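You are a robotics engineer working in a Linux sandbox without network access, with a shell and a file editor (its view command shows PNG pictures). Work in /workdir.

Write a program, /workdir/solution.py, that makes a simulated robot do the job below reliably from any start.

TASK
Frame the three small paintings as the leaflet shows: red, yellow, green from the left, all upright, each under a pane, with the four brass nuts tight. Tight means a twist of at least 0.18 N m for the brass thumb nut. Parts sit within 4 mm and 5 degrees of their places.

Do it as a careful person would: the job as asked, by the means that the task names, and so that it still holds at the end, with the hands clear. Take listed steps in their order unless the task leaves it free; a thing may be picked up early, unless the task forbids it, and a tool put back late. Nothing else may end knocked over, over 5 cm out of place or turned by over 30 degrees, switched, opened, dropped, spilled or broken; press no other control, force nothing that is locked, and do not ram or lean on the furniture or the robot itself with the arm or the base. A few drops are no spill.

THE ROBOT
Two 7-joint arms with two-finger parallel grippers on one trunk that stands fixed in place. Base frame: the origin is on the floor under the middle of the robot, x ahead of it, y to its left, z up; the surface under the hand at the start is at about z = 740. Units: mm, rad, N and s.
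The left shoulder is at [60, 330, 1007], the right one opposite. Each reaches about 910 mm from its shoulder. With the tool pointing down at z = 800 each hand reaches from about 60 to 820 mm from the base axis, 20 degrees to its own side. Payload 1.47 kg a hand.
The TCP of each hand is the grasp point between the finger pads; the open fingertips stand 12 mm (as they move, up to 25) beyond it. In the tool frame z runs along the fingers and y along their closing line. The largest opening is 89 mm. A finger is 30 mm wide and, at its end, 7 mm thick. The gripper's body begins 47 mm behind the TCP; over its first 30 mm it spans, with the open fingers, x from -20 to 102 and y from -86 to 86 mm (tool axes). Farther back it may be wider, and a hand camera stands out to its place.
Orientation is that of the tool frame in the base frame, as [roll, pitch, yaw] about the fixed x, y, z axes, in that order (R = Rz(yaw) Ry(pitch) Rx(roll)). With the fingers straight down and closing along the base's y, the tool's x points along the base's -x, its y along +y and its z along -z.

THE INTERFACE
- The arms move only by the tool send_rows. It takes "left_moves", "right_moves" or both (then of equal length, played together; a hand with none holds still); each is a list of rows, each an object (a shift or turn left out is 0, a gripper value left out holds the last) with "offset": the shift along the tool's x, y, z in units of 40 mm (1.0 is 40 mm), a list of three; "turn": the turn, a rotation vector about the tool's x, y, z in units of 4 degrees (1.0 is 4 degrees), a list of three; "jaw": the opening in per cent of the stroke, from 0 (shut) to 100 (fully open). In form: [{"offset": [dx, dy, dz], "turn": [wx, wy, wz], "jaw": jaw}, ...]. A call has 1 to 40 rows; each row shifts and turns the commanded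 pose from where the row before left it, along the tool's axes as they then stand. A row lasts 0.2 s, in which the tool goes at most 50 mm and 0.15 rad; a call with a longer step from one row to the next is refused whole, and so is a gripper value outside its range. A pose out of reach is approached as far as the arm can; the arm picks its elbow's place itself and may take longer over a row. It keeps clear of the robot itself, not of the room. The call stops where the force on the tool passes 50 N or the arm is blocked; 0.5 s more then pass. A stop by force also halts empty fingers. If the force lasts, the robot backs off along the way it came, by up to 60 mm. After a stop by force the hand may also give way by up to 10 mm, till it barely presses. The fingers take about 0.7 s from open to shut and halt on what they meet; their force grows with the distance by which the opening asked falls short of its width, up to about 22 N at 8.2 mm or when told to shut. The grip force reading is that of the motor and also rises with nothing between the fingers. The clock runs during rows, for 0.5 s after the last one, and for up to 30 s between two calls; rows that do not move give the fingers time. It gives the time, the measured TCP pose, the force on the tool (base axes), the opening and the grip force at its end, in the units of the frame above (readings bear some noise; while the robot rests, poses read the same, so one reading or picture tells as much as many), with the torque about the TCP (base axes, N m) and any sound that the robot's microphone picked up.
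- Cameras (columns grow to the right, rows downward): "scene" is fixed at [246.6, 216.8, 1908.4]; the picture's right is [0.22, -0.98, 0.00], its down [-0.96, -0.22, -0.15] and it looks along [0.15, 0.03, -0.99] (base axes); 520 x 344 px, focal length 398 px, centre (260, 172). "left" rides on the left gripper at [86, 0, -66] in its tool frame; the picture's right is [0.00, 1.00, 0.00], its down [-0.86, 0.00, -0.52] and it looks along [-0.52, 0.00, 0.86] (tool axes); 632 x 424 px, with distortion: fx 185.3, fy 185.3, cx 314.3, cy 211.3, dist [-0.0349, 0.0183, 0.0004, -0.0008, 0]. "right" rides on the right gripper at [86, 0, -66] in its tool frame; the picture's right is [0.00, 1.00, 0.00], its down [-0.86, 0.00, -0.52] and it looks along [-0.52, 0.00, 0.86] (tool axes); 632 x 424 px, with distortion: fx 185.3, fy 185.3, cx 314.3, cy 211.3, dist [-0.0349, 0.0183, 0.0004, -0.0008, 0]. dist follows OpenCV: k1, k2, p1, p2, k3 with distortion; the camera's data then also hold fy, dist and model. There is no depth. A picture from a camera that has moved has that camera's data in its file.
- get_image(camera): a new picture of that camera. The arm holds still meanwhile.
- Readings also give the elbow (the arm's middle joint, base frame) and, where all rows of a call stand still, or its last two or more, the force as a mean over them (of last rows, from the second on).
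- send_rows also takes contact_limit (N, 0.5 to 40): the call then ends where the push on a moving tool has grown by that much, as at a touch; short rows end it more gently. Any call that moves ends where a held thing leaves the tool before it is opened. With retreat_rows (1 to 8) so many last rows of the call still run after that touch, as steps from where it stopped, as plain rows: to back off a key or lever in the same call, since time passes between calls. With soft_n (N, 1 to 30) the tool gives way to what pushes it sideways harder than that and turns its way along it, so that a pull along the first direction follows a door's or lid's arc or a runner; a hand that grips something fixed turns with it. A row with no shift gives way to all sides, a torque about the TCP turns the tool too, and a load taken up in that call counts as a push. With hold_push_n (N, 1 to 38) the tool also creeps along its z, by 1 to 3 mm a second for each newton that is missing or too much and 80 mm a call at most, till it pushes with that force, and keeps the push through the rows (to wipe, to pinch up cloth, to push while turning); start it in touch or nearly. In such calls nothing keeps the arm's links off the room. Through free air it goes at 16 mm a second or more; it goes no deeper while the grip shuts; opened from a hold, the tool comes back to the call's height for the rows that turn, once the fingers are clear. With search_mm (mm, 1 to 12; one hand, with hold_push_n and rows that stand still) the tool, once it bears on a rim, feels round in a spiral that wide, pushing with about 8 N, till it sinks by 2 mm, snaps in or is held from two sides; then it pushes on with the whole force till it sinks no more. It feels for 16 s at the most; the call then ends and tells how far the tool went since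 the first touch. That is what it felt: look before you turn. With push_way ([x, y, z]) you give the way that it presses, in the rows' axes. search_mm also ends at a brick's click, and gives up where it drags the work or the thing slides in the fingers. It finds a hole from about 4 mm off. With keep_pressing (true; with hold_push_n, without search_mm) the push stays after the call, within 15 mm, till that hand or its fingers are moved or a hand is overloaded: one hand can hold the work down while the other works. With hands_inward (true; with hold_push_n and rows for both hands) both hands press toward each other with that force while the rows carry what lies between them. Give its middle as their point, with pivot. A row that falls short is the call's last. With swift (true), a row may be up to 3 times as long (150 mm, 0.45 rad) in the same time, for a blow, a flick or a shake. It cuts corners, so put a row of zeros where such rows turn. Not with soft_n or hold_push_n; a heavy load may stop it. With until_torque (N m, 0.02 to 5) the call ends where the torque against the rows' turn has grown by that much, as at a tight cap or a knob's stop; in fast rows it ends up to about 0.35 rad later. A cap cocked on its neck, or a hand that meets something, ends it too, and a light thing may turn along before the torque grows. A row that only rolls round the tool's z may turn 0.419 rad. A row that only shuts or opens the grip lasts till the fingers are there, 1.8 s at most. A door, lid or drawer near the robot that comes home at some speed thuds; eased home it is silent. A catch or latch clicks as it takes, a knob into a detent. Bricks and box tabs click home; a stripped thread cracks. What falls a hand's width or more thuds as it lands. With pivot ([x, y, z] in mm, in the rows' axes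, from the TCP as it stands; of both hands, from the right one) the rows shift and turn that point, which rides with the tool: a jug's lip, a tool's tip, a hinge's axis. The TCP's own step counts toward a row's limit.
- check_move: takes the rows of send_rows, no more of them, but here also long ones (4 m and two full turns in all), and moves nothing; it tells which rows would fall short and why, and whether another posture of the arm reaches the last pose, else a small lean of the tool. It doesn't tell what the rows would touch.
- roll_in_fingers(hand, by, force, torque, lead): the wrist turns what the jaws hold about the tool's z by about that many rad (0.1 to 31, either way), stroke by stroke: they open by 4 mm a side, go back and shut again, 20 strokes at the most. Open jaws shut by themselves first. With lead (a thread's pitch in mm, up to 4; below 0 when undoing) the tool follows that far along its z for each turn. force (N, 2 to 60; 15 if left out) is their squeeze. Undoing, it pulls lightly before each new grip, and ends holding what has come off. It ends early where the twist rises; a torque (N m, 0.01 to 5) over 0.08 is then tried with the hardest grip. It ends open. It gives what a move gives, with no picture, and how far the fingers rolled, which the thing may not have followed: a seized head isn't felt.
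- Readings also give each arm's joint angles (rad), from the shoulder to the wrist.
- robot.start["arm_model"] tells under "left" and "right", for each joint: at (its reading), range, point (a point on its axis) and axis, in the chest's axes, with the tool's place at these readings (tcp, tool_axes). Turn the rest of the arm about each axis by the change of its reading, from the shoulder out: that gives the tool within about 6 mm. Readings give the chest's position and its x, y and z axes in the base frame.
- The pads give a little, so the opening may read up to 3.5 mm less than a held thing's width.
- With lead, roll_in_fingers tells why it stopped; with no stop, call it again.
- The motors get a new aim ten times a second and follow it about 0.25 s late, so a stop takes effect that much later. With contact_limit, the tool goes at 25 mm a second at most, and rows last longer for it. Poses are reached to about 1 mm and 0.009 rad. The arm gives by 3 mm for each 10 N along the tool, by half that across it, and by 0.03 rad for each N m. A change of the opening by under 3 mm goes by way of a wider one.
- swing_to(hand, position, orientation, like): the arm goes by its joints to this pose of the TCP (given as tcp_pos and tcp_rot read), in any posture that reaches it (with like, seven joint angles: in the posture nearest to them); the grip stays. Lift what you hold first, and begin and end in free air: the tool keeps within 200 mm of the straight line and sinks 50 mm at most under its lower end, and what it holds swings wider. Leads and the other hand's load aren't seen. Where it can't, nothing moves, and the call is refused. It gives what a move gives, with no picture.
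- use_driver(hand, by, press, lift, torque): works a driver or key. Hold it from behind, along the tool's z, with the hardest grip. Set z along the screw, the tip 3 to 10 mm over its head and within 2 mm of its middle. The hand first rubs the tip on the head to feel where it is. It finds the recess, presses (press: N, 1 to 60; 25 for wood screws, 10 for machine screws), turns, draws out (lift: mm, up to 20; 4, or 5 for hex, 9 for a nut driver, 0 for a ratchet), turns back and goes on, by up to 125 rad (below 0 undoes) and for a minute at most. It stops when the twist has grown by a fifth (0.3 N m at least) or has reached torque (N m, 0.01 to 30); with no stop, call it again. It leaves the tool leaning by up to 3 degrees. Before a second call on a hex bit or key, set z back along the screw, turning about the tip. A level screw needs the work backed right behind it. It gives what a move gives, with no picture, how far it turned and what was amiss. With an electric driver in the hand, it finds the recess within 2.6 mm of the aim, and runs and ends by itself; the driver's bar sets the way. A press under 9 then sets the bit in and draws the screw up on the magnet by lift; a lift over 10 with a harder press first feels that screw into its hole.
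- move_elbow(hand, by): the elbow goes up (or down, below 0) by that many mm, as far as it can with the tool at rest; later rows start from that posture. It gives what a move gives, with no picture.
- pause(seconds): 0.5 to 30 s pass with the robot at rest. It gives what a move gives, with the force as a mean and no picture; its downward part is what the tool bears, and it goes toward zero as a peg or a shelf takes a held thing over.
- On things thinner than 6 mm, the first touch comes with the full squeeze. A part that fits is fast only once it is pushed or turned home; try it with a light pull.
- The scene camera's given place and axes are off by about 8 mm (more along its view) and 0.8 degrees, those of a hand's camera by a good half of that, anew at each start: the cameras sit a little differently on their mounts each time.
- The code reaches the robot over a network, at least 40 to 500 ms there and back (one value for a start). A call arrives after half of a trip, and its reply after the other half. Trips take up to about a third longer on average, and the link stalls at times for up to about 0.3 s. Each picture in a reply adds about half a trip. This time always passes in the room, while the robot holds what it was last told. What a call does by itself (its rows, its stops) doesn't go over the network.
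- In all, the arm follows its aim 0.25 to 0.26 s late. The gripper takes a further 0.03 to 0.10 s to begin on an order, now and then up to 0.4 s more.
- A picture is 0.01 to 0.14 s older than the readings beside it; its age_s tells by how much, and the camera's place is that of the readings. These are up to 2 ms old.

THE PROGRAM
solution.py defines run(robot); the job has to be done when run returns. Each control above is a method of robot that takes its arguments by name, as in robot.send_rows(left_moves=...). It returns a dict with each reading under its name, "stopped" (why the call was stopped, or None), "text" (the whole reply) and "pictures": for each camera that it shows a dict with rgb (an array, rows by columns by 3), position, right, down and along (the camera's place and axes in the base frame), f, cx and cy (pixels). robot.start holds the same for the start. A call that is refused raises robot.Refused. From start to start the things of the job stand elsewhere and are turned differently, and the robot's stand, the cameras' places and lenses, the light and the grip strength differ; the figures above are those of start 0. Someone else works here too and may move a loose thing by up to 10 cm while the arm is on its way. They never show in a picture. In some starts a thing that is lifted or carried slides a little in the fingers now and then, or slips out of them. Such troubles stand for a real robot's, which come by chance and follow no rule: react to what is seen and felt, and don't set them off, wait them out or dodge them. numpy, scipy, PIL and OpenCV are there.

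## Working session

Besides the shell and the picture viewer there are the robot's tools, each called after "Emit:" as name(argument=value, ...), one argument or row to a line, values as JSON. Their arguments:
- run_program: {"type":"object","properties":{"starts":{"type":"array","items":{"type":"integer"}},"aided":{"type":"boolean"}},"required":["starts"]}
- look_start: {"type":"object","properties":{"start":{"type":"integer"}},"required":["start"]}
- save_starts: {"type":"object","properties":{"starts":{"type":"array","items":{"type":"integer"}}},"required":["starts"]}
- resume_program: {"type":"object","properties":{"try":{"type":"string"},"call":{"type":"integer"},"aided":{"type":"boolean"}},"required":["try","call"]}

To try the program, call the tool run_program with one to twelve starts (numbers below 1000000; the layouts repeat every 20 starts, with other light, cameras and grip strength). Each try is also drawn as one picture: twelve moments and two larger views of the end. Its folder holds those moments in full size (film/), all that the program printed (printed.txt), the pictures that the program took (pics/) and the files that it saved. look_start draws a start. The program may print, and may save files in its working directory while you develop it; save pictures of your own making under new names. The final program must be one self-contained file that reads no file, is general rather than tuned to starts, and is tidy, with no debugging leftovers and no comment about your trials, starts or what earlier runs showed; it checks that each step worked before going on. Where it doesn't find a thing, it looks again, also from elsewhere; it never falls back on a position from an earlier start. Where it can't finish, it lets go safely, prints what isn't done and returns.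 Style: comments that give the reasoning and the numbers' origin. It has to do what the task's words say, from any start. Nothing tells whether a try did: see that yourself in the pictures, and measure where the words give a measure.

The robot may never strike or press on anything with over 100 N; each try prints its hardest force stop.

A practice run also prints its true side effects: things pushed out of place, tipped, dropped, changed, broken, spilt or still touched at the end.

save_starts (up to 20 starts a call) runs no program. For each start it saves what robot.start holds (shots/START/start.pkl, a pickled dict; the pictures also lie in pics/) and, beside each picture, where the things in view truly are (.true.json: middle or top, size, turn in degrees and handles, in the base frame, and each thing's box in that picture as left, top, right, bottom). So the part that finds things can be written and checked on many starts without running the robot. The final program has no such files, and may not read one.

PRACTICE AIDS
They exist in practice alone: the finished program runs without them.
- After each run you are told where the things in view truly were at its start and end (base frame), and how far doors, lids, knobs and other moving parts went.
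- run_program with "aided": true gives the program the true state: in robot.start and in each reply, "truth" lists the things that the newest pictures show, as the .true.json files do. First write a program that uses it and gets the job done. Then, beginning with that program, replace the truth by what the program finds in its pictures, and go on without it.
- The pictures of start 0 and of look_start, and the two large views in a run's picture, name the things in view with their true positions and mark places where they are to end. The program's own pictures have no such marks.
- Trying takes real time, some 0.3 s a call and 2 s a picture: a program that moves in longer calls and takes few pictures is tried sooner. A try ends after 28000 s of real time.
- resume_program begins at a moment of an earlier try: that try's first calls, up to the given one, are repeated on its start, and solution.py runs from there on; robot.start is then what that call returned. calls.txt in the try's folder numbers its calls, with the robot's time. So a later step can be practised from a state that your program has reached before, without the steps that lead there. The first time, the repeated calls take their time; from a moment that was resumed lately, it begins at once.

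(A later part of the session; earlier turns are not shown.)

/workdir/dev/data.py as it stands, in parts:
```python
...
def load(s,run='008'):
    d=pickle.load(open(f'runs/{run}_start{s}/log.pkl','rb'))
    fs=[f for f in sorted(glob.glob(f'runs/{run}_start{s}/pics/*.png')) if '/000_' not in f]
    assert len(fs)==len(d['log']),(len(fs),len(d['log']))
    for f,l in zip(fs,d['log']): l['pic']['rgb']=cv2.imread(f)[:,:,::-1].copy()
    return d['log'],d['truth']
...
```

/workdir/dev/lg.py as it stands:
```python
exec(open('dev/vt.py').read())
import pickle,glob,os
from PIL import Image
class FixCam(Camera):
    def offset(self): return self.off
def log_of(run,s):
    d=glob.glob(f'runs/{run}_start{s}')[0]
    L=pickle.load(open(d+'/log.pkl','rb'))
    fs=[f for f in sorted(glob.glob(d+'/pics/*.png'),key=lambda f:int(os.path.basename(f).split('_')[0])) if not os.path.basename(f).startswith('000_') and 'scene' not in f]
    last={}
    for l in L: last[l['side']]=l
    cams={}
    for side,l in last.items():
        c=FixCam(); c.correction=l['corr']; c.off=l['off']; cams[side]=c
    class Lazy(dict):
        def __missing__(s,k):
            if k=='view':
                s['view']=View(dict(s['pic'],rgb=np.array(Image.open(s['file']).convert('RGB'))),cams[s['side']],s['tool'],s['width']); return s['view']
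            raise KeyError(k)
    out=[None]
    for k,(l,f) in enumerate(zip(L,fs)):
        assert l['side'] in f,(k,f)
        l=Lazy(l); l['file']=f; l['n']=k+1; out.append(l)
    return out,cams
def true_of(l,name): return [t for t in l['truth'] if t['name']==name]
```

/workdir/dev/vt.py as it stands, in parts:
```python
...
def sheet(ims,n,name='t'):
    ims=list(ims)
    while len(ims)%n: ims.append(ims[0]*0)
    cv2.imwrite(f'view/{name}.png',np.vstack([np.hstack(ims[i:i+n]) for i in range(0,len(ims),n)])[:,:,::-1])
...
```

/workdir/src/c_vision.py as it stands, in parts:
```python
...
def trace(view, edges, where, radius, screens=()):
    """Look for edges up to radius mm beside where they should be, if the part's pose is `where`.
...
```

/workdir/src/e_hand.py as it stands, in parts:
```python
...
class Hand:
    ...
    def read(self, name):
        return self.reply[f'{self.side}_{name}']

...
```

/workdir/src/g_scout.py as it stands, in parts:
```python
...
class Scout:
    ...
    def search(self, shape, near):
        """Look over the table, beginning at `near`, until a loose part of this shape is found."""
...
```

```bash
cd /workdir && grep -v "align" runs/014_start4/trace.txt | cut -c1-200 | sed -n '4,400p' | grep -vE "fit dark|track_frame|insert $|bed_down $"
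```

```text
  42.3     touch -> 24.9
  42.3   feel_height -> [4.25 0.43 1.91] (442.3 128.3 740.7 y-165.9 t0.0) TRUE-ERR [0.3 0.3 0.7] yaw 0.1 tilt 0
  47.4   calibrate right
  63.6   calibrate -> [0.06 4.47 7.54] [-0.11 -0.01 -0.22] (442.3 128.1 740.7 y-165.8 t0.0) TRUE-ERR [0.3 0.1 0.7] yaw 0.2 tilt 0
  63.6 survey -> leaflet (694.6 112.0 744.0 y7.0 t30.0) red p(486.0 -226.0 751.0 y-90.8 t0.0) yello(486.0 -313.0 751.0 y-90.8 t0.0) green(486.0 -139.0 751.0 y-85.0 t0.0) windo(471.0 344.0 753.0 y1.7 t
  63.6 fill ===== green painting [82.  0. 14.]
  90.6   inspect left green painting (486.0 -139.0 751.0 y-85.0 t0.0)
  97.0     measure # [13, 14] (485.1 -138.2 754.9 y-90.2 t0.3) sup 1.00 n 144 TRUE-ERR [ 0.1 -0.2  0.9] yaw -0.2 tilt 0
  97.0   pick left cost 0.0 grip (0.0 0.0 24.8 y-90.0 t0.0) goal (362.8 108.0 754.7 y-165.8 t0.0) seat j [0.478, 0.925, 0.716, 1.227, -0.597, 1.196, 1.295]
 100.9     fit print # [15] sup 1.00 n 72 moved [-0.03  0.02  0.01] [ 0.08  0.03 -0.02]
 105.5     feel -> left -0.3 of 6.3 tips 759.5 part  F [0.3, 0.0, 0.9] T [0.01, -0.01, 0.03] 
 107.2     jaw -> 0: w 51.7 f 28 tips 756.7 F [0.5, 0.1, 2.5]
 113.3       fit print # [16] sup 1.00 n 46 moved [0.3  0.25 0.22] [-0.15 -0.91 -0.71]
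 113.3     sight -> (352.6 149.7 810.5 y-166.3 t0.7) TRUE-ERR [-0.4 -0.3  0.5] yaw -0.3 tilt 1 elbow [136.4, 458.8, 1262.5]
 123.0     feel -> left 0.8 of 5.0 tips 764.0 part [363.2 108.4 762.9] F [0.2, 1.1, 0.1] T [0.0, 0.01, 0.0] stop
 124.2     jaw -> 64: w 64.1 f 0 tips 766.2 F [-0.3, -0.4, 0.6]
 131.7       feel -> left 5.4 of 14.0 tips 759.5 part  F [0.1, 0.8, 0.6] T [0.01, -0.02, -0.02] stop
 131.7     touch -> 19.4
 131.7 fill ===== red painting [-82.   0.  14.]
 131.7   inspect left red painting (486.0 -226.0 751.0 y-90.8 t0.0)
 147.1     measure # [17, 18] (485.1 -225.3 754.6 y-90.2 t0.1) sup 1.00 n 144 TRUE-ERR [ 0.1 -0.3  0.6] yaw -0.2 tilt 0
 147.1   pick left cost 0.3 grip (0.0 -10.0 24.8 y-90.0 t0.0) goal (521.7 148.3 754.7 y-165.9 t0.0) seat j [0.735, 1.098, 0.611, 0.831, -0.55, 1.337, 1.166]
 150.8     fit print # [19] sup 1.00 n 72 moved [-0.08 -0.01  0.17] [ 0.19  0.07 -0.01]
 155.6     feel -> left 0.3 of 6.9 tips 759.6 part  F [0.4, -0.4, 0.0] T [0.01, 0.03, -0.01] 
 158.6     jaw -> 0: w 52.3 f 29 tips 756.1 F [-0.5, 0.7, -0.4]
 164.8       fit print # [20] sup 1.00 n 45 moved [ 0.32 -0.36  0.29] [ 0.3  -0.1  -0.07]
 164.8     sight -> (509.0 192.8 813.2 y-165.6 t0.3) TRUE-ERR [ 0.  -0.2  1.2] yaw -0.6 tilt 0 elbow [192.1, 407.8, 1264.2]
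 171.1     feel -> left 1.2 of 5.1 tips 764.4 part [521.1 149.8 763.3] F [0.0, 0.0, 0.9] T [0.01, -0.02, -0.02] stop
 172.2     jaw -> 64: w 64.9 f 0 tips 766.8 F [0.1, -0.2, 0.5]
 180.0       feel -> left 4.1 of 14.0 tips 759.3 part  F [0.1, 1.3, 0.3] T [-0.01, 0.0, 0.04] stop
 180.0     touch -> 19.2
 180.0 fill ===== yellow painting [ 0.  0. 14.]
 194.7   inspect right yellow painting (486.0 -313.0 751.0 y-90.8 t0.0)
 199.4     measure # [21, 22] (485.0 -312.2 754.9 y-90.1 t0.3) sup 1.00 n 144 TRUE-ERR [-0.  -0.2  0.9] yaw -0.1 tilt 0
 199.4   pick right cost 1.3 grip (0.0 0.0 24.8 y-90.0 t0.0) goal (441.9 128.6 754.7 y-166.0 t0.0) seat j [1.916, -0.03, -1.74, 2.445, -0.047, 0.691, 0.232]
 203.1     fit print # [23] sup 1.00 n 72 moved [-0.23  0.13 -0.07] [ 0.14  0.09 -0.04]
 207.8     feel -> left 1.8 of 6.6 tips 761.2 part  F [-0.8, 1.0, -0.1] T [-0.04, -0.01, -0.01] 
 208.9     TROUBLE the fingers met something beside the yellow painting
 208.9   TROUBLE the fingers met something beside the yellow painting
 208.9 fill ===== yellow painting [ 0.  0. 14.]
 208.9   inspect right yellow painting (485.1 -312.0 754.8 y-90.1 t0.5)
 222.4     measure # [24, 25] (484.8 -312.1 754.7 y-90.1 t0.3) sup 1.00 n 144 TRUE-ERR [-0.2 -0.1  0.7] yaw -0.1 tilt 0
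 222.4   pick right cost 1.3 grip (0.0 0.0 24.8 y-90.0 t0.0) goal (441.9 128.6 754.7 y-166.0 t0.0) seat j [1.841, 0.077, -1.93, 2.464, 0.108, 0.707, -0.173]
 226.2     fit print # [26] sup 1.00 n 72 moved [-0.14  0.19  0.12] [ 0.07 -0.01 -0.06]
 230.6     feel -> left 0.2 of 5.7 tips 759.4 part  F [0.4, -0.5, 0.1] T [0.0, 0.01, 0.01] 
 232.4     jaw -> 0: w 51.7 f 28 tips 756.7 F [0.6, 0.5, 0.0]
 238.5       !! right None ['right hand out of reach, approached as far as the arm can: row 10 (row 10: joint 1 at its end (1 is at the shoulder); short by 11.0 mm and 0.035 rad)'] [3.061, -1.272, -1.
 238.5       fit print # [27] sup 1.00 n 46 moved [ 0.25 -0.14  0.16] [0.14 0.75 0.2 ]
 238.5     sight -> (436.8 115.9 813.2 y-157.1 t0.8) TRUE-ERR [-0.2 -0.2  1.2] yaw -0.1 tilt 1 elbow [344.9, -298.2, 1091.4]
 240.1     !! right None ['right hand out of reach, approached as far as the arm can: row 1 (row 1: joint 1 at its end (1 is at the shoulder); short by 7.0 mm and 0.07 rad)'] [3.06, -1.347, -1.573, 1.
 241.1     !! right None ['right hand out of reach, approached as far as the arm can: row 1 (row 1: joint 1 at its end (1 is at the shoulder); short by 18.0 mm and 0.052 rad)'] [3.061, -1.375, -1.553,
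 242.0     !! right None ['right hand out of reach, approached as far as the arm can: row 1 (row 1: joint 1 at its end (1 is at the shoulder); short by 31.0 mm and 0.087 rad)'] [3.06, -1.408, -1.552, 
 243.0     !! right None ['right hand out of reach, approached as far as the arm can: row 1 (row 1: joint 1 at its end (1 is at the shoulder); short by 30.0 mm and 0.087 rad)'] [3.06, -1.41, -1.557, 1
 244.0     !! right None ['right hand out of reach, approached as far as the arm can: row 1 (row 1: joint 1 at its end (1 is at the shoulder); short by 29.0 mm and 0.07 rad)'] [3.06, -1.381, -1.585, 1
 245.0     !! right None ['right hand out of reach, approached as far as the arm can: row 1 (row 1: joint 1 at its end (1 is at the shoulder); short by 28.0 mm and 0.07 rad)'] [3.06, -1.382, -1.587, 1
 245.9     !! right None ['right hand out of reach, approached as far as the arm can: row 1 (row 1: joint 1 at its end (1 is at the shoulder); short by 28.0 mm and 0.07 rad)'] [3.06, -1.384, -1.588, 1
 246.9     !! right None ['right hand out of reach, approached as far as the arm can: row 1 (row 1: joint 1 at its end (1 is at the shoulder); short by 26.0 mm and 0.07 rad)'] [3.06, -1.401, -1.576, 1
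 247.9     !! right None ['right hand out of reach, approached as far as the arm can: row 1 (row 1: joint 1 at its end (1 is at the shoulder); short by 26.0 mm and 0.07 rad)'] [3.06, -1.4, -1.578, 1.6
 248.9     !! right None ['right hand out of reach, approached as far as the arm can: row 1 (row 1: joint 1 at its end (1 is at the shoulder); short by 24.0 mm and 0.07 rad)'] [3.063, -1.401, -1.58, 1
 251.6     feel -> left 4.5 of 29.9 tips 768.0 part [440.1 117.9 766.3] F [-0.6, -0.1, 1.3] T [0.02, 0.01, -0.01] stop
 253.6     !! right None ['right hand out of reach, approached as far as the arm can: row 1 (row 1: joint 1 at its end (1 is at the shoulder); short by 10.0 mm and 0.052 rad)'] [3.061, -1.454, -1.595,
 254.8     !! right None ['right hand out of reach, approached as far as the arm can: row 1 (row 1: joint 1 at its end (1 is at the shoulder); short by 9.0 mm and 0.052 rad)'] [3.061, -1.454, -1.595, 
 255.7     !! right None ['right hand out of reach, approached as far as the arm can: row 1 (row 1: joint 1 at its end (1 is at the shoulder); short by 9.0 mm and 0.052 rad)'] [3.061, -1.454, -1.595, 
 256.7     !! right None ['right hand out of reach, approached as far as the arm can: row 1 (row 1: joint 1 at its end (1 is at the shoulder); short by 9.0 mm and 0.052 rad)'] [3.061, -1.454, -1.595, 
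 257.7     !! right None ['right hand out of reach, approached as far as the arm can: row 1 (row 1: joint 1 at its end (1 is at the shoulder); short by 9.0 mm and 0.052 rad)'] [3.061, -1.454, -1.595, 
 258.6     !! right None ['right hand out of reach, approached as far as the arm can: row 1 (row 1: joint 1 at its end (1 is at the shoulder); short by 10.0 mm and 0.052 rad)'] [3.061, -1.454, -1.595,
 259.6     !! right None ['right hand out of reach, approached as far as the arm can: row 1 (row 1: joint 1 at its end (1 is at the shoulder); short by 9.0 mm and 0.052 rad)'] [3.061, -1.454, -1.595, 
 260.6     !! right None ['right hand out of reach, approached as far as the arm can: row 1 (row 1: joint 1 at its end (1 is at the shoulder); short by 9.0 mm and 0.052 rad)'] [3.061, -1.454, -1.595, 
 261.9     feel -> left 4.6 of 5.3 tips 768.1 part [439.9 118.5 766.4] F [-0.5, -0.2, 0.1] T [-0.02, 0.01, -0.02] stop
 263.9     !! right None ['right hand out of reach, approached as far as the arm can: row 1 (row 1: joint 1 at its end (1 is at the shoulder); short by 9.0 mm and 0.052 rad)'] [3.061, -1.478, -1.574, 
 265.1     !! right None ['right hand out of reach, approached as far as the arm can: row 1 (row 1: joint 1 at its end (1 is at the shoulder); short by 9.0 mm and 0.052 rad)'] [3.061, -1.478, -1.574, 
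 266.0     !! right None ['right hand out of reach, approached as far as the arm can: row 1 (row 1: joint 1 at its end (1 is at the shoulder); short by 9.0 mm and 0.052 rad)'] [3.061, -1.478, -1.574, 
 267.0     !! right None ['right hand out of reach, approached as far as the arm can: row 1 (row 1: joint 1 at its end (1 is at the shoulder); short by 9.0 mm and 0.052 rad)'] [3.061, -1.478, -1.574, 
 268.0     !! right None ['right hand out of reach, approached as far as the arm can: row 1 (row 1: joint 1 at its end (1 is at the shoulder); short by 9.0 mm and 0.052 rad)'] [3.061, -1.478, -1.574, 
 268.9     !! right None ['right hand out of reach, approached as far as the arm can: row 1 (row 1: joint 1 at its end (1 is at the shoulder); short by 9.0 mm and 0.052 rad)'] [3.061, -1.478, -1.574, 
 269.9     !! right None ['right hand out of reach, approached as far as the arm can: row 1 (row 1: joint 1 at its end (1 is at the shoulder); short by 9.0 mm and 0.052 rad)'] [3.061, -1.478, -1.574, 
 270.9     !! right None ['right hand out of reach, approached as far as the arm can: row 1 (row 1: joint 1 at its end (1 is at the shoulder); short by 9.0 mm and 0.052 rad)'] [3.061, -1.478, -1.574, 
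 272.2     feel -> left 4.5 of 4.6 tips 768.0 part [440.  118.5 766.3] F [0.4, -0.9, 0.4] T [-0.03, 0.03, -0.03] stop
 274.2     !! right None ['right hand out of reach, approached as far as the arm can: row 1 (row 1: joint 1 at its end (1 is at the shoulder); short by 9.0 mm and 0.052 rad)'] [3.061, -1.478, -1.576, 
 275.2     !! right None ['right hand out of reach, approached as far as the arm can: row 1 (row 1: joint 1 at its end (1 is at the shoulder); short by 9.0 mm and 0.052 rad)'] [3.061, -1.478, -1.576, 
 276.1     !! right None ['right hand out of reach, approached as far as the arm can: row 1 (row 1: joint 1 at its end (1 is at the shoulder); short by 10.0 mm and 0.052 rad)'] [3.061, -1.478, -1.576,
 277.1     !! right None ['right hand out of reach, approached as far as the arm can: row 1 (row 1: joint 1 at its end (1 is at the shoulder); short by 11.0 mm and 0.052 rad)'] [3.061, -1.478, -1.576,
 278.1     !! right None ['right hand out of reach, approached as far as the arm can: row 1 (row 1: joint 1 at its end (1 is at the shoulder); short by 10.0 mm and 0.052 rad)'] [3.061, -1.478, -1.576,
 279.1     !! right None ['right hand out of reach, approached as far as the arm can: row 1 (row 1: joint 1 at its end (1 is at the shoulder); short by 9.0 mm and 0.052 rad)'] [3.061, -1.478, -1.576, 
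 280.0     !! right None ['right hand out of reach, approached as far as the arm can: row 1 (row 1: joint 1 at its end (1 is at the shoulder); short by 9.0 mm and 0.052 rad)'] [3.061, -1.478, -1.576, 
 281.0     !! right None ['right hand out of reach, approached as far as the arm can: row 1 (row 1: joint 1 at its end (1 is at the shoulder); short by 9.0 mm and 0.052 rad)'] [3.061, -1.478, -1.576, 
 282.5     feel -> left 4.5 of 4.5 tips 768.0 part [440.  118.5 766.3] F [-1.1, 0.4, -0.4] T [-0.02, 0.02, -0.01] stop
 284.4     !! right None ['right hand out of reach, approached as far as the arm can: row 1 (row 1: joint 1 at its end (1 is at the shoulder); short by 9.0 mm and 0.052 rad)'] [3.061, -1.477, -1.576, 
 285.4     !! right None ['right hand out of reach, approached as far as the arm can: row 1 (row 1: joint 1 at its end (1 is at the shoulder); short by 8.0 mm and 0.052 rad)'] [3.061, -1.477, -1.576, 
 286.4     !! right None ['right hand out of reach, approached as far as the arm can: row 1 (row 1: joint 1 at its end (1 is at the shoulder); short by 9.0 mm and 0.052 rad)'] [3.061, -1.477, -1.576, 
 287.3     !! right None ['right hand out of reach, approached as far as the arm can: row 1 (row 1: joint 1 at its end (1 is at the shoulder); short by 9.0 mm and 0.052 rad)'] [3.061, -1.477, -1.576, 
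 288.3     !! right None ['right hand out of reach, approached as far as the arm can: row 1 (row 1: joint 1 at its end (1 is at the shoulder); short by 8.0 mm and 0.052 rad)'] [3.061, -1.477, -1.576, 
 289.3     !! right None ['right hand out of reach, approached as far as the arm can: row 1 (row 1: joint 1 at its end (1 is at the shoulder); short by 9.0 mm and 0.052 rad)'] [3.061, -1.477, -1.576, 
 290.2     !! right None ['right hand out of reach, approached as far as the arm can: row 1 (row 1: joint 1 at its end (1 is at the shoulder); short by 9.0 mm and 0.052 rad)'] [3.061, -1.477, -1.576, 
 291.2     !! right None ['right hand out of reach, approached as far as the arm can: row 1 (row 1: joint 1 at its end (1 is at the shoulder); short by 9.0 mm and 0.052 rad)'] [3.061, -1.477, -1.576, 
 292.8     feel -> left 4.5 of 4.5 tips 768.0 part [439.9 118.5 766.3] F [0.7, 0.0, 0.5] T [0.0, 0.04, 0.01] stop
 294.7     !! right None ['right hand out of reach, approached as far as the arm can: row 1 (row 1: joint 1 at its end (1 is at the shoulder); short by 11.0 mm and 0.052 rad)'] [3.061, -1.477, -1.578,
 295.7     !! right None ['right hand out of reach, approached as far as the arm can: row 1 (row 1: joint 1 at its end (1 is at the shoulder); short by 9.0 mm and 0.052 rad)'] [3.061, -1.477, -1.578, 
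 296.6     !! right None ['right hand out of reach, approached as far as the arm can: row 1 (row 1: joint 1 at its end (1 is at the shoulder); short by 9.0 mm and 0.052 rad)'] [3.061, -1.477, -1.578, 
 297.6     !! right None ['right hand out of reach, approached as far as the arm can: row 1 (row 1: joint 1 at its end (1 is at the shoulder); short by 10.0 mm and 0.052 rad)'] [3.061, -1.477, -1.578,
 298.6     !! right None ['right hand out of reach, approached as far as the arm can: row 1 (row 1: joint 1 at its end (1 is at the shoulder); short by 10.0 mm and 0.052 rad)'] [3.061, -1.477, -1.578,
 299.6     !! right None ['right hand out of reach, approached as far as the arm can: row 1 (row 1: joint 1 at its end (1 is at the shoulder); short by 10.0 mm and 0.052 rad)'] [3.061, -1.477, -1.578,
 300.5     !! right None ['right hand out of reach, approached as far as the arm can: row 1 (row 1: joint 1 at its end (1 is at the shoulder); short by 9.0 mm and 0.052 rad)'] [3.061, -1.477, -1.578, 
< truncated lines 104-169 >
...row 1: joint 1 at its end (1 is at the shoulder); short by 17.0 mm and 0.017 rad)'] [3.065, -1.391, -1.55, 
 378.1     !! right None ['right hand out of reach, approached as far as the arm can: row 1 (row 1: joint 1 at its end (1 is at the shoulder); short by 38.0 mm and 0.017 rad)'] [3.063, -1.393, -1.553,
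 379.0     !! right None ['right hand out of reach, approached as far as the arm can: row 1 (row 1: joint 1 at its end (1 is at the shoulder); short by 25.0 mm and 0.017 rad)'] [3.065, -1.422, -1.557,
 380.0     !! right None ['right hand out of reach, approached as far as the arm can: row 1 (row 1: joint 1 at its end (1 is at the shoulder); short by 28.0 mm and 0.017 rad)'] [3.063, -1.393, -1.585,
 381.0     !! right None ['right hand out of reach, approached as far as the arm can: row 1 (row 1: joint 1 at its end (1 is at the shoulder); short by 25.0 mm and 0.017 rad)'] [3.063, -1.395, -1.587,
 381.9     !! right None ['right hand out of reach, approached as far as the arm can: row 1 (row 1: joint 1 at its end (1 is at the shoulder); short by 24.0 mm and 0.017 rad)'] [3.063, -1.395, -1.588,
 382.9     !! right None ['right hand out of reach, approached as far as the arm can: row 1 (row 1: joint 1 at its end (1 is at the shoulder); short by 24.0 mm and 0.017 rad)'] [3.063, -1.396, -1.59, 
 383.9     !! right None ['right hand out of reach, approached as far as the arm can: row 1 (row 1: joint 1 at its end (1 is at the shoulder); short by 22.0 mm and 0.017 rad)'] [3.063, -1.398, -1.593,
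 384.9     !! right None ['right hand out of reach, approached as far as the arm can: row 1 (row 1: joint 1 at its end (1 is at the shoulder); short by 21.0 mm and 0.017 rad)'] [3.065, -1.4, -1.595, 1
 387.5     feel -> left 4.6 of 26.1 tips 768.0 part [444.1 117.6 766.8] F [0.9, 0.7, 1.6] T [-0.03, -0.01, 0.01] stop
 389.4     !! right None ['right hand out of reach, approached as far as the arm can: row 1 (row 1: joint 1 at its end (1 is at the shoulder); short by 9.0 mm and 0.017 rad)'] [3.061, -1.421, -1.63, 1
 390.4     !! right None ['right hand out of reach, approached as far as the arm can: row 1 (row 1: joint 1 at its end (1 is at the shoulder); short by 10.0 mm and 0.017 rad)'] [3.061, -1.421, -1.63, 
 391.4     !! right None ['right hand out of reach, approached as far as the arm can: row 1 (row 1: joint 1 at its end (1 is at the shoulder); short by 9.0 mm and 0.017 rad)'] [3.061, -1.421, -1.63, 1
 392.4     !! right None ['right hand out of reach, approached as far as the arm can: row 1 (row 1: joint 1 at its end (1 is at the shoulder); short by 9.0 mm and 0.017 rad)'] [3.061, -1.421, -1.63, 1
 393.3     !! right None ['right hand out of reach, approached as far as the arm can: row 1 (row 1: joint 1 at its end (1 is at the shoulder); short by 10.0 mm and 0.017 rad)'] [3.061, -1.421, -1.63, 
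 394.3     !! right None ['right hand out of reach, approached as far as the arm can: row 1 (row 1: joint 1 at its end (1 is at the shoulder); short by 9.0 mm and 0.017 rad)'] [3.061, -1.421, -1.63, 1
 395.3     !! right None ['right hand out of reach, approached as far as the arm can: row 1 (row 1: joint 1 at its end (1 is at the shoulder); short by 9.0 mm and 0.017 rad)'] [3.061, -1.421, -1.63, 1
 396.2     !! right None ['right hand out of reach, approached as far as the arm can: row 1 (row 1: joint 1 at its end (1 is at the shoulder); short by 10.0 mm and 0.017 rad)'] [3.061, -1.421, -1.63, 
 397.5     feel -> left 4.6 of 4.4 tips 768.1 part [443.7 119.  766.8] F [-0.2, 0.3, 0.6] T [-0.03, 0.0, 0.0] stop
 399.4     !! right None ['right hand out of reach, approached as far as the arm can: row 1 (row 1: joint 1 at its end (1 is at the shoulder); short by 9.0 mm and 0.017 rad)'] [3.061, -1.445, -1.607, 
 400.4     !! right None ['right hand out of reach, approached as far as the arm can: row 1 (row 1: joint 1 at its end (1 is at the shoulder); short by 9.0 mm and 0.017 rad)'] [3.061, -1.445, -1.607, 
 401.4     !! right None ['right hand out of reach, approached as far as the arm can: row 1 (row 1: joint 1 at its end (1 is at the shoulder); short by 9.0 mm and 0.017 rad)'] [3.061, -1.445, -1.607, 
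 402.4     !! right None ['right hand out of reach, approached as far as the arm can: row 1 (row 1: joint 1 at its end (1 is at the shoulder); short by 10.0 mm and 0.017 rad)'] [3.061, -1.445, -1.607,
 403.4     !! right None ['right hand out of reach, approached as far as the arm can: row 1 (row 1: joint 1 at its end (1 is at the shoulder); short by 9.0 mm and 0.017 rad)'] [3.061, -1.445, -1.607, 
 404.3     !! right None ['right hand out of reach, approached as far as the arm can: row 1 (row 1: joint 1 at its end (1 is at the shoulder); short by 9.0 mm and 0.017 rad)'] [3.061, -1.445, -1.607, 
 405.3     !! right None ['right hand out of reach, approached as far as the arm can: row 1 (row 1: joint 1 at its end (1 is at the shoulder); short by 9.0 mm and 0.017 rad)'] [3.061, -1.445, -1.607, 
 406.3     !! right None ['right hand out of reach, approached as far as the arm can: row 1 (row 1: joint 1 at its end (1 is at the shoulder); short by 9.0 mm and 0.017 rad)'] [3.061, -1.445, -1.607, 
 407.7     feel -> left 4.6 of 4.6 tips 768.0 part [443.7 118.9 766.8] F [1.2, 0.6, 0.6] T [0.02, 0.02, -0.02] stop
 409.6     !! right None ['right hand out of reach, approached as far as the arm can: row 1 (row 1: joint 1 at its end (1 is at the shoulder); short by 10.0 mm and 0.017 rad)'] [3.063, -1.443, -1.609,
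 410.6     !! right None ['right hand out of reach, approached as far as the arm can: row 1 (row 1: joint 1 at its end (1 is at the shoulder); short by 10.0 mm and 0.017 rad)'] [3.063, -1.443, -1.609,
 411.6     !! right None ['right hand out of reach, approached as far as the arm can: row 1 (row 1: joint 1 at its end (1 is at the shoulder); short by 9.0 mm and 0.017 rad)'] [3.063, -1.443, -1.609, 
 412.5     !! right None ['right hand out of reach, approached as far as the arm can: row 1 (row 1: joint 1 at its end (1 is at the shoulder); short by 10.0 mm and 0.017 rad)'] [3.063, -1.443, -1.609,
 413.5     !! right None ['right hand out of reach, approached as far as the arm can: row 1 (row 1: joint 1 at its end (1 is at the shoulder); short by 9.0 mm and 0.017 rad)'] [3.063, -1.443, -1.609, 
 414.5     !! right None ['right hand out of reach, approached as far as the arm can: row 1 (row 1: joint 1 at its end (1 is at the shoulder); short by 10.0 mm and 0.017 rad)'] [3.063, -1.443, -1.609,
 415.4     !! right None ['right hand out of reach, approached as far as the arm can: row 1 (row 1: joint 1 at its end (1 is at the shoulder); short by 9.0 mm and 0.017 rad)'] [3.063, -1.443, -1.609, 
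 416.4     !! right None ['right hand out of reach, approached as far as the arm can: row 1 (row 1: joint 1 at its end (1 is at the shoulder); short by 9.0 mm and 0.017 rad)'] [3.063, -1.443, -1.609, 
 417.8       !! right stopped in row 3 (right hand): the force on the tool changed by as much as was asked; the commanded pose now lies on the row's line, as far along as the tool got [] [3.061, -1.44
 417.8     feel -> left 4.6 of 4.7 tips 768.0 part [444.5 118.2 766.8] F [-0.1, -1.1, 0.5] T [-0.02, -0.02, 0.01] stop
 418.7     !! right None [] [3.061, -1.443, -1.609, 1.616, -1.435, 1.51, 2.857] (445.2 117.9 791.5 y104.0 t1.0)
 419.7     !! right None ['right hand out of reach, approached as far as the arm can: row 1 (row 1: joint 1 at its end (1 is at the shoulder); short by 8.0 mm and 0.017 rad)'] [3.06, -1.463, -1.592, 1
 420.7     !! right None ['right hand out of reach, approached as far as the arm can: row 1 (row 1: joint 1 at its end (1 is at the shoulder); short by 9.0 mm and 0.017 rad)'] [3.06, -1.463, -1.592, 1
 421.6     !! right None ['right hand out of reach, approached as far as the arm can: row 1 (row 1: joint 1 at its end (1 is at the shoulder); short by 10.0 mm and 0.017 rad)'] [3.06, -1.463, -1.592, 
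 422.6     !! right None ['right hand out of reach, approached as far as the arm can: row 1 (row 1: joint 1 at its end (1 is at the shoulder); short by 9.0 mm and 0.017 rad)'] [3.06, -1.463, -1.592, 1
 423.6     !! right None ['right hand out of reach, approached as far as the arm can: row 1 (row 1: joint 1 at its end (1 is at the shoulder); short by 9.0 mm and 0.017 rad)'] [3.06, -1.463, -1.592, 1
 424.6     !! right None ['right hand out of reach, approached as far as the arm can: row 1 (row 1: joint 1 at its end (1 is at the shoulder); short by 9.0 mm and 0.017 rad)'] [3.06, -1.463, -1.592, 1
 425.6     !! right None ['right hand out of reach, approached as far as the arm can: row 1 (row 1: joint 1 at its end (1 is at the shoulder); short by 10.0 mm and 0.017 rad)'] [3.06, -1.463, -1.592, 
 426.6     !! right None ['right hand out of reach, approached as far as the arm can: row 1 (row 1: joint 1 at its end (1 is at the shoulder); short by 9.0 mm and 0.017 rad)'] [3.06, -1.463, -1.592, 1
 427.9       !! right stopped in row 3 (right hand): the force on the tool changed by as much as was asked; the commanded pose now lies on the row's line, as far along as the tool got [] [3.061, -1.46
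 427.9     feel -> left 4.6 of 4.6 tips 768.0 part [444.5 118.3 766.8] F [0.4, 0.2, 0.4] T [-0.03, 0.0, 0.0] stop
 428.8     !! right None [] [3.061, -1.463, -1.592, 1.616, -1.454, 1.529, 2.859] (445.2 117.9 791.5 y104.0 t1.1)
 429.8     !! right None ['right hand out of reach, approached as far as the arm can: row 1 (row 1: joint 1 at its end (1 is at the shoulder); short by 10.0 mm and 0.017 rad)'] [3.061, -1.463, -1.592,
 430.8     !! right None ['right hand out of reach, approached as far as the arm can: row 1 (row 1: joint 1 at its end (1 is at the shoulder); short by 10.0 mm and 0.017 rad)'] [3.061, -1.463, -1.592,
 431.8     !! right None ['right hand out of reach, approached as far as the arm can: row 1 (row 1: joint 1 at its end (1 is at the shoulder); short by 11.0 mm and 0.017 rad)'] [3.061, -1.463, -1.592,
 432.8     !! right None ['right hand out of reach, approached as far as the arm can: row 1 (row 1: joint 1 at its end (1 is at the shoulder); short by 11.0 mm and 0.017 rad)'] [3.061, -1.463, -1.592,
 433.7     !! right None ['right hand out of reach, approached as far as the arm can: row 1 (row 1: joint 1 at its end (1 is at the shoulder); short by 11.0 mm and 0.017 rad)'] [3.061, -1.463, -1.592,
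 434.7     !! right None ['right hand out of reach, approached as far as the arm can: row 1 (row 1: joint 1 at its end (1 is at the shoulder); short by 10.0 mm and 0.017 rad)'] [3.061, -1.463, -1.592,
 435.7     !! right None ['right hand out of reach, approached as far as the arm can: row 1 (row 1: joint 1 at its end (1 is at the shoulder); short by 10.0 mm and 0.017 rad)'] [3.061, -1.463, -1.592,
 436.6     !! right None ['right hand out of reach, approached as far as the arm can: row 1 (row 1: joint 1 at its end (1 is at the shoulder); short by 10.0 mm and 0.017 rad)'] [3.061, -1.463, -1.592,
 438.1       !! right stopped in row 3 (right hand): the force on the tool changed by as much as was asked; the commanded pose now lies on the row's line, as far along as the tool got [] [3.061, -1.46
 438.1     feel -> left 4.6 of 4.6 tips 768.0 part [444.5 118.3 766.8] F [-0.3, -0.2, -0.3] T [-0.05, -0.02, 0.0] stop
 439.0     !! right None [] [3.061, -1.461, -1.593, 1.616, -1.452, 1.529, 2.859] (445.2 117.9 791.5 y104.0 t1.1)
 439.0     TROUBLE the yellow painting does not go into its place
 439.0   TROUBLE the yellow painting does not go into its place
 439.0 set_down (564.0 2.0 740.0 y-120.0 t0.0)
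 447.8   feel -> left 8.2 of 16.0 tips 742.4 part [563.9   0.9 741.4] F [0.4, 0.1, -0.1] T [-0.01, -0.03, -0.05] stop
 448.9   jaw -> 64: w 64.1 f 0 tips 744.8 F [0.4, 1.2, 0.3]
 448.9 fill ===== yellow painting [ 0.  0. 14.]
 463.2   inspect left yellow painting (563.9 0.9 741.4 y-120.1 t0.0)
 469.2     measure # [30, 31] (564.3 0.8 740.8 y-120.2 t0.2) sup 1.00 n 144 TRUE-ERR [ 0.3 -0.2  0.8] yaw -0.2 tilt 0
 469.2   pick left cost 0.0 grip (0.0 0.0 24.8 y-90.0 t0.0) goal (442.1 128.5 754.7 y-165.8 t0.0) seat j [-1.906, -0.637, 2.468, 1.721, 0.468, 0.953, -0.15]
 473.1     fit print # [32] sup 1.00 n 72 moved [0.11 0.11 0.15] [-0.07  0.02 -0.06]
 477.7     feel -> left -0.7 of 7.4 tips 744.7 part  F [-0.1, 0.0, 0.3] T [0.0, -0.02, -0.03] 
 480.6     jaw -> 0: w 52.1 f 28 tips 742.9 F [-0.1, 0.0, -0.7]
 486.1       fit print # [33] sup 1.00 n 46 moved [0.08 0.57 0.27] [-0.28  0.28 -0.23]
 486.1     sight -> (432.2 173.2 809.8 y-166.2 t0.6) TRUE-ERR [ 0.2 -0.8  0.8] yaw -0.2 tilt 0 elbow [107.1, 308.9, 1299.1]
 493.5     feel -> left 1.1 of 5.8 tips 764.2 part [442.3 127.4 762.7] F [-0.8, 0.3, -0.3] T [0.02, 0.01, -0.01] stop
 494.7     jaw -> 64: w 64.2 f 0 tips 766.5 F [-0.1, 0.0, -0.8]
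 502.2       feel -> left 4.9 of 14.0 tips 759.5 part  F [0.0, 0.4, 0.2] T [-0.01, -0.02, -0.02] stop
 502.2     touch -> 19.4
 502.2 search pane
 520.5   inspect right pane (590.4 -137.4 753.0 y89.2 t0.0)
 526.2     measure # [35, 36] (589.5 -138.1 754.5 y89.9 t0.5) sup 0.69 n 84 TRUE-ERR [-0.5 -0.2  0.5] yaw -0.1 tilt 0
 526.2 fill ===== pane [-82.   0.  20.]
 526.2   inspect right pane (589.5 -138.1 754.5 y89.9 t0.5)
 531.9     measure # [37, 38] (589.8 -138.2 754.6 y89.8 t0.8) sup 0.69 n 84 TRUE-ERR [-0.2 -0.2  0.6] yaw -0.2 tilt 0
 531.9   pick right cost 0.0 grip (0.0 0.0 22.8 y90.0 t0.0) goal (521.9 148.3 760.7 y-165.9 t0.0) seat j [2.274, -1.478, -1.428, 1.909, -1.435, 1.674, 1.056]
 536.3     fit teal # [39] sup 0.88 n 67 moved [-0.07  0.42 -0.43] [0.15 0.37 0.01]
 541.0     feel -> left 0.5 of 7.1 tips 757.1 part  F [0.6, -0.1, -0.7] T [0.01, 0.01, 0.02] 
 545.0     jaw -> 0: w 52.0 f 28 tips 753.6 F [-0.3, -0.2, 0.6]
 551.3       !! right None ['right hand out of reach, approached as far as the arm can: row 13 (row 13: joint 1 at its end (1 is at the shoulder); short by 8.0 mm and 0.052 rad)'] [3.061, -1.388, -1.5
 551.3       fit teal # [40] sup 0.96 n 44 moved [-0.06  0.33  0.55] [-0.1   0.76  0.  ]
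 551.3     sight -> (539.1 79.8 813.2 y-176.7 t1.0) TRUE-ERR [ 0.1 -0.3  0.2] yaw 0.3 tilt 1 elbow [349.7, -300.6, 1060.5]
 552.9     !! right None ['right hand out of reach, approached as far as the arm can: row 1 (row 1: joint 1 at its end (1 is at the shoulder); short by 34.0 mm and 0.087 rad)'] [3.058, -1.388, -1.581,
 553.8     !! right None ['right hand out of reach, approached as far as the arm can: row 1 (row 1: joint 1 at its end (1 is at the shoulder); short by 20.0 mm and 0.052 rad)'] [3.06, -1.365, -1.611, 
 553.8     !! right None ['right hand out of reach, approached as far as the arm can: row 1 (row 1: joint 1 at its end (1 is at the shoulder); short by 20.0 mm and 0.052 rad)'] [3.06, -1.365, -1.611, 
 553.8 set_down (564.4 0.6 740.9 y59.8 t0.0)
 563.4   feel -> left 7.1 of 16.0 tips 739.6 part [564.1   1.3 741.2] F [-0.9, 0.7, 0.8] T [-0.02, 0.01, -0.01] stop
 564.6   jaw -> 64: w 64.1 f 0 tips 741.9 F [0.3, -0.4, 0.5]
 570.3 END real 728 s
```

```bash
cd /workdir
cat > dev/tr.py <<'EOF'
import sys,re,glob
# tr.py run start [from to] [regex to keep | -regex to drop]
run,s=sys.argv[1:3]; a=sys.argv[3:]
t0,t1=(float(a[0]),float(a[1])) if len(a)>1 else (0,1e9); pat=a[-1] if len(a)%2 else '-align|fit dark|insert $|bed_down $'
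out=[];last=None
for l in open(f'runs/{run}_start{s}/trace.txt'):
    try: t=float(l[:7])
    except: pass
    if not t0<=t<=t1: continue
    if pat[0]=='-' and re.search(pat[1:],l.rstrip('\n')) or pat[0]!='-' and not re.search(pat,l): continue
    l=re.sub(r' +',' ',l.strip()).replace('TRUE-ERR','E').replace('hand out of reach, approached as far as the arm can','OOR').replace(' (1 is at the shoulder)','').replace(' painting','').replace(' t0.0','').replace(' tilt 0','')
    l=re.sub(r' T \[.*?\]','',l); key=re.sub(r'[-\d.]+','',l)
    if key==last and '!!' in l: continue
    last=key; out.append(l[:190])
n=70
print('\n'.join(out[:n])); 
if len(out)>n: print('...',len(out)-n,'more')
EOF
python - <<'EOF'
import pickle,numpy as np
for s in (0,7):
    d=pickle.load(open(f'shots/{s}/start.pkl','rb'))
    if s==0:
      for side in('left','right'):
        m=d['arm_model'][side]
        print(side,m if not isinstance(m,dict) else {k:v for k,v in m.items()})
for s in range(20):
    d=pickle.load(open(f'shots/{s}/start.pkl','rb')); print(s,np.round(d['left_joint angles'],1),np.round(d['right_joint angles'],1),d['chest position'])
EOF
```

```text
left {'at': [0.65624, -0.39532, -0.28397, 2.20522, -0.1117, 1.31895, -2.7201], 'range': [[-3.05433, 3.05433], [-2.02458, 2.05949], [-3.05433, 3.05433], [-0.05236, 3.15905], [-3.05433, 3.05433], [-1.65806, 3.10669], [-3.05433, 3.05433]], 'point': [[60.0, 330.0, 0.0], [60.0, 330.0, 0.0], [-29.4, 398.9, 270.4], [16.4, 382.1, 289.8], [340.2, 246.6, 279.1], [340.2, 246.6, 279.1], [409.6, 215.5, 182.1]], 'axis': [[0.0, 0.0, -1.0], [0.6102, 0.7922, 0.0], [0.3051, -0.235, -0.9229], [0.3809, 0.9183, -0.1079], [-0.8839, 0.3959, 0.2492], [0.4088, 0.9126, 0.0], [-0.0001, 0.0001, 1.0]], 'slides': [False, False, False, False, False, False, False], 'tcp':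 [409.6, 215.5, 32.3], 'tool_axes': [[-1.0, -0.0004, -0.0001], [-0.0004, 1.0, -0.0001], [0.0001, -0.0001, -1.0]]}
right {'at': [1.41546, -0.52168, -0.80303, 2.01167, -0.36792, 1.51337, -2.43596], 'range': [[-3.05433, 3.05433], [-2.02458, 2.05949], [-3.05433, 3.05433], [-0.05236, 3.15905], [-3.05433, 3.05433], [-1.65806, 3.10669], [-3.05433, 3.05433]], 'point': [[60.0, -330.0, 0.0], [60.0, -330.0, 0.0], [37.4, -474.3, 254.0], [79.6, -448.9, 272.2], [361.1, -245.6, 324.9], [361.1, -245.6, 324.9], [419.0, -196.3, 227.9]], 'axis': [[0.0, 0.0, 1.0], [-0.988, 0.1547, 0.0], [-0.0771, -0.4924, 0.867], [-0.5897, 0.7237, 0.3585], [0.7599, 0.6475, -0.057], [-0.6486, 0.7611, -0.0005], [0.0007, -0.0001, -1.0]], 'slides': [False, False, False, False, False, False, False], 'tcp': [419.1, -196.3, 78.1], 'tool_axes': [[-1.0, -0.0001, -0.0007], [-0.0001, 1.0, -0.0001], [0.0007, -0.0001, -1.0]]}
0 [ 0.7 -0.4 -0.3  2.2 -0.1  1.3 -2.7] [ 1.4 -0.5 -0.8  2.  -0.4  1.5 -2.4] [-0.1, 0.0, 1007.0]
1 [ 0.7 -0.1 -0.2  2.  -0.   1.3 -2.6] [ 1.4 -0.6 -0.8  2.1 -0.4  1.5 -2.4] [-0.1, -0.1, 1007.0]
2 [ 0.7 -0.2 -0.2  2.2 -0.1  1.2 -2.7] [ 1.6 -0.7 -1.1  2.1 -0.6  1.4 -2.4] [0.0, 0.3, 1007.0]
3 [ 0.7 -0.3 -0.3  2.1 -0.1  1.4 -2.7] [ 1.5 -0.6 -1.   2.2 -0.5  1.3 -2.4] [-0.0, -0.2, 1007.0]
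4 [ 0.5 -0.   0.1  2.   0.   1.2 -2.6] [ 1.3 -0.8 -0.7  2.1 -0.5  1.6 -2.4] [0.1, 0.0, 1007.1]
5 [ 0.7 -0.3 -0.3  2.2 -0.1  1.3 -2.7] [ 1.3 -0.7 -0.8  2.2 -0.5  1.5 -2.4] [0.1, 0.1, 1007.0]
6 [ 0.7 -0.2 -0.2  2.  -0.   1.3 -2.6] [ 1.5 -0.4 -0.9  2.  -0.3  1.4 -2.4] [0.0, 0.2, 1007.0]
7 [ 0.1  0.1  0.4  1.8 -0.1  1.2 -2.6] [-1.1 -0.5  0.8  2.1  0.4  1.4  2.8] [0.1, -0.1, 1007.0]
8 [ 0.9 -0.4 -0.5  2.  -0.2  1.5 -2.6] [ 1.4 -0.6 -0.8  2.1 -0.4  1.5 -2.4] [-0.2, -0.0, 1007.1]
9 [ 0.7 -0.2 -0.2  2.2 -0.1  1.2 -2.7] [ 1.4 -0.6 -0.8  2.2 -0.5  1.4 -2.4] [-0.1, 0.0, 1007.1]
10 [ 0.6 -0.1  0.2  1.9  0.   1.4 -2.4] [ 1.3 -0.7 -0.7  2.1 -0.5  1.6 -2.4] [-0.1, -0.1, 1006.9]
11 [ 0.6 -0.3 -0.3  2.2 -0.1  1.2 -2.8] [ 1.4 -0.5 -0.9  2.2 -0.4  1.3 -2.4] [-0.2, 0.0, 1007.1]
12 [ 1.  -0.5 -0.7  2.2 -0.3  1.3 -2.7] [ 0.5 -0.1  0.   1.9  0.   1.3 -2.6] [-0.1, 0.0, 1006.9]
13 [ 0.7 -0.3 -0.3  2.  -0.1  1.4 -2.7] [ 1.5 -0.5 -0.9  2.  -0.3  1.4 -2.4] [-0.0, -0.2, 1007.0]
14 [ 0.9 -0.2 -0.4  2.  -0.1  1.3 -2.6] [ 1.4 -0.5 -0.8  2.  -0.4  1.5 -2.4] [-0.1, 0.2, 1007.1]
15 [ 0.7 -0.4 -0.3  2.2 -0.1  1.3 -2.7] [ 1.5 -0.3 -0.9  2.1 -0.3  1.3 -2.5] [0.1, 0.0, 1006.9]
16 [ 0.7 -0.3 -0.2  2.  -0.1  1.4 -2.7] [ 1.3 -0.7 -0.8  2.2 -0.4  1.5 -2.4] [0.1, -0.0, 1007.0]
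17 [ 0.8 -0.2 -0.3  2.1 -0.   1.2 -2.6] [ 1.4 -0.6 -0.8  2.2 -0.4  1.4 -2.4] [-0.1, -0.0, 1007.0]
18 [ 0.7 -0.3 -0.2  2.  -0.1  1.4 -2.7] [ 1.4 -0.5 -0.8  2.1 -0.4  1.4 -2.4] [-0.1, -0.0, 1007.1]
19 [ 0.7 -0.3 -0.2  2.  -0.1  1.4 -2.7] [ 1.4 -0.5 -0.8  2.  -0.4  1.4 -2.4] [-0.1, 0.2, 1006.9]
```

```bash
cd /workdir && python dev/tr.py 014 9 250 470 "fill|TROUB|feel|jaw|measure|fit teal|sight ->|touch|!!"
```

```text
250.4 measure # [28, 29] (589.8 -124.8 754.4 y-90.0 t0.4) sup 0.61 n 74 E [-0.2 0.1 0.4] yaw 0.0
254.4 fit teal # [30] sup 0.96 n 73 moved [-0.24 -0.14 -0.58] [-0.14 -0.13 -0.2 ]
259.4 feel -> left -0.5 of 7.3 tips 755.7 part F [0.1, 0.2, -0.9]
262.4 jaw -> 0: w 51.9 f 21 tips 753.1 F [0.3, 0.0, -0.4]
267.3 fit teal # [31] sup 0.96 n 44 moved [-0.28 0.16 0.27] [-0.17 -0.23 0.28]
267.3 sight -> (492.0 100.9 808.8 y-90.9 t0.2) E [ 0. -0.1 -0.2] yaw 0.1 elbow [119.4, -83.3, 1163.5]
279.2 feel -> left 1.0 of 3.4 tips 764.2 part [538.5 101.5 765.2] F [0.4, 0.1, 0.4] stop
280.3 jaw -> 64: w 63.9 f 0 tips 766.4 F [-0.3, -1.4, 0.4]
287.0 feel -> left 6.1 of 14.0 tips 763.3 part F [-0.3, 0.4, 0.9] stop
287.0 touch -> 23.1
302.4 measure # [33, 34] (590.1 -211.8 754.5 y89.9 t0.2) sup 0.61 n 75 E [0.1 0.2 0.5] yaw -0.1
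302.4 fill ===== pane [ 0. 0. 20.]
307.0 measure # [35, 36] (590.5 -211.8 754.6 y89.9 t0.9) sup 0.61 n 75 E [0.5 0.2 0.6] yaw -0.1
311.3 fit teal # [37] sup 0.96 n 73 moved [ 0.07 0.84 -0.69] [-0.12 0.27 -0.1 ]
315.3 feel -> left -0.1 of 6.5 tips 755.8 part F [-0.4, -0.6, -0.3]
317.1 jaw -> 0: w 52.2 f 20 tips 753.4 F [0.3, 0.4, 0.0]
322.8 fit teal # [38] sup 0.98 n 45 moved [-0. -0.51 0.09] [ 0.11 0.32 -0.09]
322.8 sight -> (496.2 186.3 810.4 y89.0) E [-0.8 0.3 -0.6] yaw -0.0 elbow [149.7, -72.8, 1124.7]
329.0 feel -> left 0.8 of 3.8 tips 764.1 part [540.1 182.3 764.6] F [0.6, 0.2, 0.2] stop
330.1 jaw -> 64: w 64.1 f 0 tips 766.3 F [0.3, -0.1, -0.3]
336.9 feel -> left 5.1 of 14.0 tips 763.5 part F [0.2, 0.1, 0.5] stop
336.9 touch -> 23.4
353.6 measure # [40, 41] (589.8 -37.8 753.9 y-90.1 t0.3) sup 0.70 n 85 E [-0.2 0.2 -0.1] yaw -0.1
353.6 fill ===== pane [-82. 0. 20.]
364.8 measure # [42, 43] (590.7 -37.7 754.5 y-89.8 t1.0) sup 0.62 n 76 E [0.7 0.2 0.5] yaw 0.2
368.7 fit teal # [44] sup 0.82 n 62 moved [ 0.05 -0.57 -0.3 ] [-0.25 -0.41 -0.16]
372.7 feel -> left 1.2 of 6.2 tips 757.2 part F [-0.4, -0.2, -0.1]
373.7 TROUBLE the fingers met something beside the pane
373.7 TROUBLE the fingers met something beside the pane
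373.7 fill ===== pane [-82. 0. 20.]
386.3 measure # [45, 46] (590.4 -37.7 754.3 y-89.8 t0.8) sup 0.65 n 79 E [0.4 0.2 0.3] yaw 0.2
391.8 fit teal # [47] sup 0.88 n 67 moved [-0.06 -0.63 -0.36] [-0.27 -0.41 -0.15]
395.8 feel -> left -0.5 of 7.1 tips 755.5 part F [0.3, 0.6, 0.1]
398.4 jaw -> 0: w 51.8 f 21 tips 753.4 F [-0.4, 0.4, 0.1]
403.7 fit teal # [48] sup 0.76 n 34 moved [-0.12 0.27 0.29] [-0.01 -0.49 0.02]
403.7 sight -> (498.4 265.1 809.3 y-91.5 t0.2) E [-0.6 0.1 0.3] yaw 0.5 elbow [151.9, 340.6, 1288.5]
411.9 feel -> left 0.8 of 3.5 tips 764.2 part [541.7 266. 765. ] F [-0.4, -0.4, 0.8]
412.9 jaw -> 64: w 64.0 f 0 tips 765.2 F [0.3, 0.2, -0.1]
419.8 feel -> left 4.3 of 14.0 tips 763.6 part F [-0.5, -1.1, 1.8] stop
419.8 touch -> 23.4
419.8 fill ===== window mount [ 0. 0. 24.]
434.7 measure # [49, 50] (483.1 452.4 755.1 y-0.4 t0.2) sup 1.00 n 462 E [0.1 0.4 1.1] yaw 0.6
442.8 feel -> left -0.2 of 7.6 tips 755.4 part F [-0.2, -0.2, 0.9]
444.0 jaw -> 0: w 36.2 f 21 tips 753.9 F [-0.5, 0.0, 0.1]
467.5 TROUBLE the frame back is not to be found
467.5 TROUBLE the frame back is not to be found
467.5 TROUBLE the frame back is not to be found
467.5 TROUBLE the frame back is not to be found
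```

```bash
cd /workdir && python dev/tr.py 014 9 419 480 ; python - <<'EOF'
exec(open('dev/lg.py').read())
ims=[]
for s in (9,0):
    L,cams=log_of('014',s)
    k=[l['n'] for l in L[1:] if l['held'] and l['held'][0]=='window mount'][0]
    ims+=[L[n]['view'].lens['rgb'] for n in (k,k+1)]
sheet(ims,2)
EOF
```

```text
419.8 feel -> left 4.3 of 14.0 tips 763.6 part F [-0.5, -1.1, 1.8] stop
419.8 touch -> 23.4
419.8 fill ===== window mount [ 0. 0. 24.]
419.8 inspect left window mount (483.0 452.0 753.0 y-1.2)
434.7 measure # [49, 50] (483.1 452.4 755.1 y-0.4 t0.2) sup 1.00 n 462 E [0.1 0.4 1.1] yaw 0.6
434.7 pick left cost 1.2 grip (-41.0 0.0 24.1 y-90.0) goal (540.8 183.3 764.8 y-91.1) seat j [-0.545, -0.178, 0.253, 2.478, 0.059, 0.834, 1.213]
438.6 fit ivory # [51] sup 1.00 n 131 moved [ 0.41 -0.09 -0.4 ] [ 0.12 0.01 -0.01]
442.8 feel -> left -0.2 of 7.6 tips 755.4 part F [-0.2, -0.2, 0.9]
444.0 jaw -> 0: w 36.2 f 21 tips 753.9 F [-0.5, 0.0, 0.1]
450.1 fit ivory # [52] sup 1.00 n 97 moved [ 0.04 0.14 -0.03] [0.04 0.08 0.07]
450.1 track_frame -> False (540.8 183.3 740.8 y-91.1) E [-0.2 0.3 0.8] yaw -0.1
450.1 search_frame left
467.5 TROUBLE the frame back is not to be found
467.5 TROUBLE the frame back is not to be found
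467.5 TROUBLE the frame back is not to be found
467.5 TROUBLE the frame back is not to be found
467.5 set_down (483.5 452.3 754.7 y-0.4 t0.1)
476.4 feel -> left 6.3 of 16.0 tips 753.7 part [483.4 451.6 754.7] F [-0.1, -0.2, 0.0] stop
477.4 jaw -> 48: w 48.4 f 0 tips 755.1 F [0.9, 0.5, -0.1]
477.4 fill ===== window mount [ 0. 0. 24.]
477.4 inspect left window mount (483.4 451.6 754.7 y-0.6 t0.1)
```

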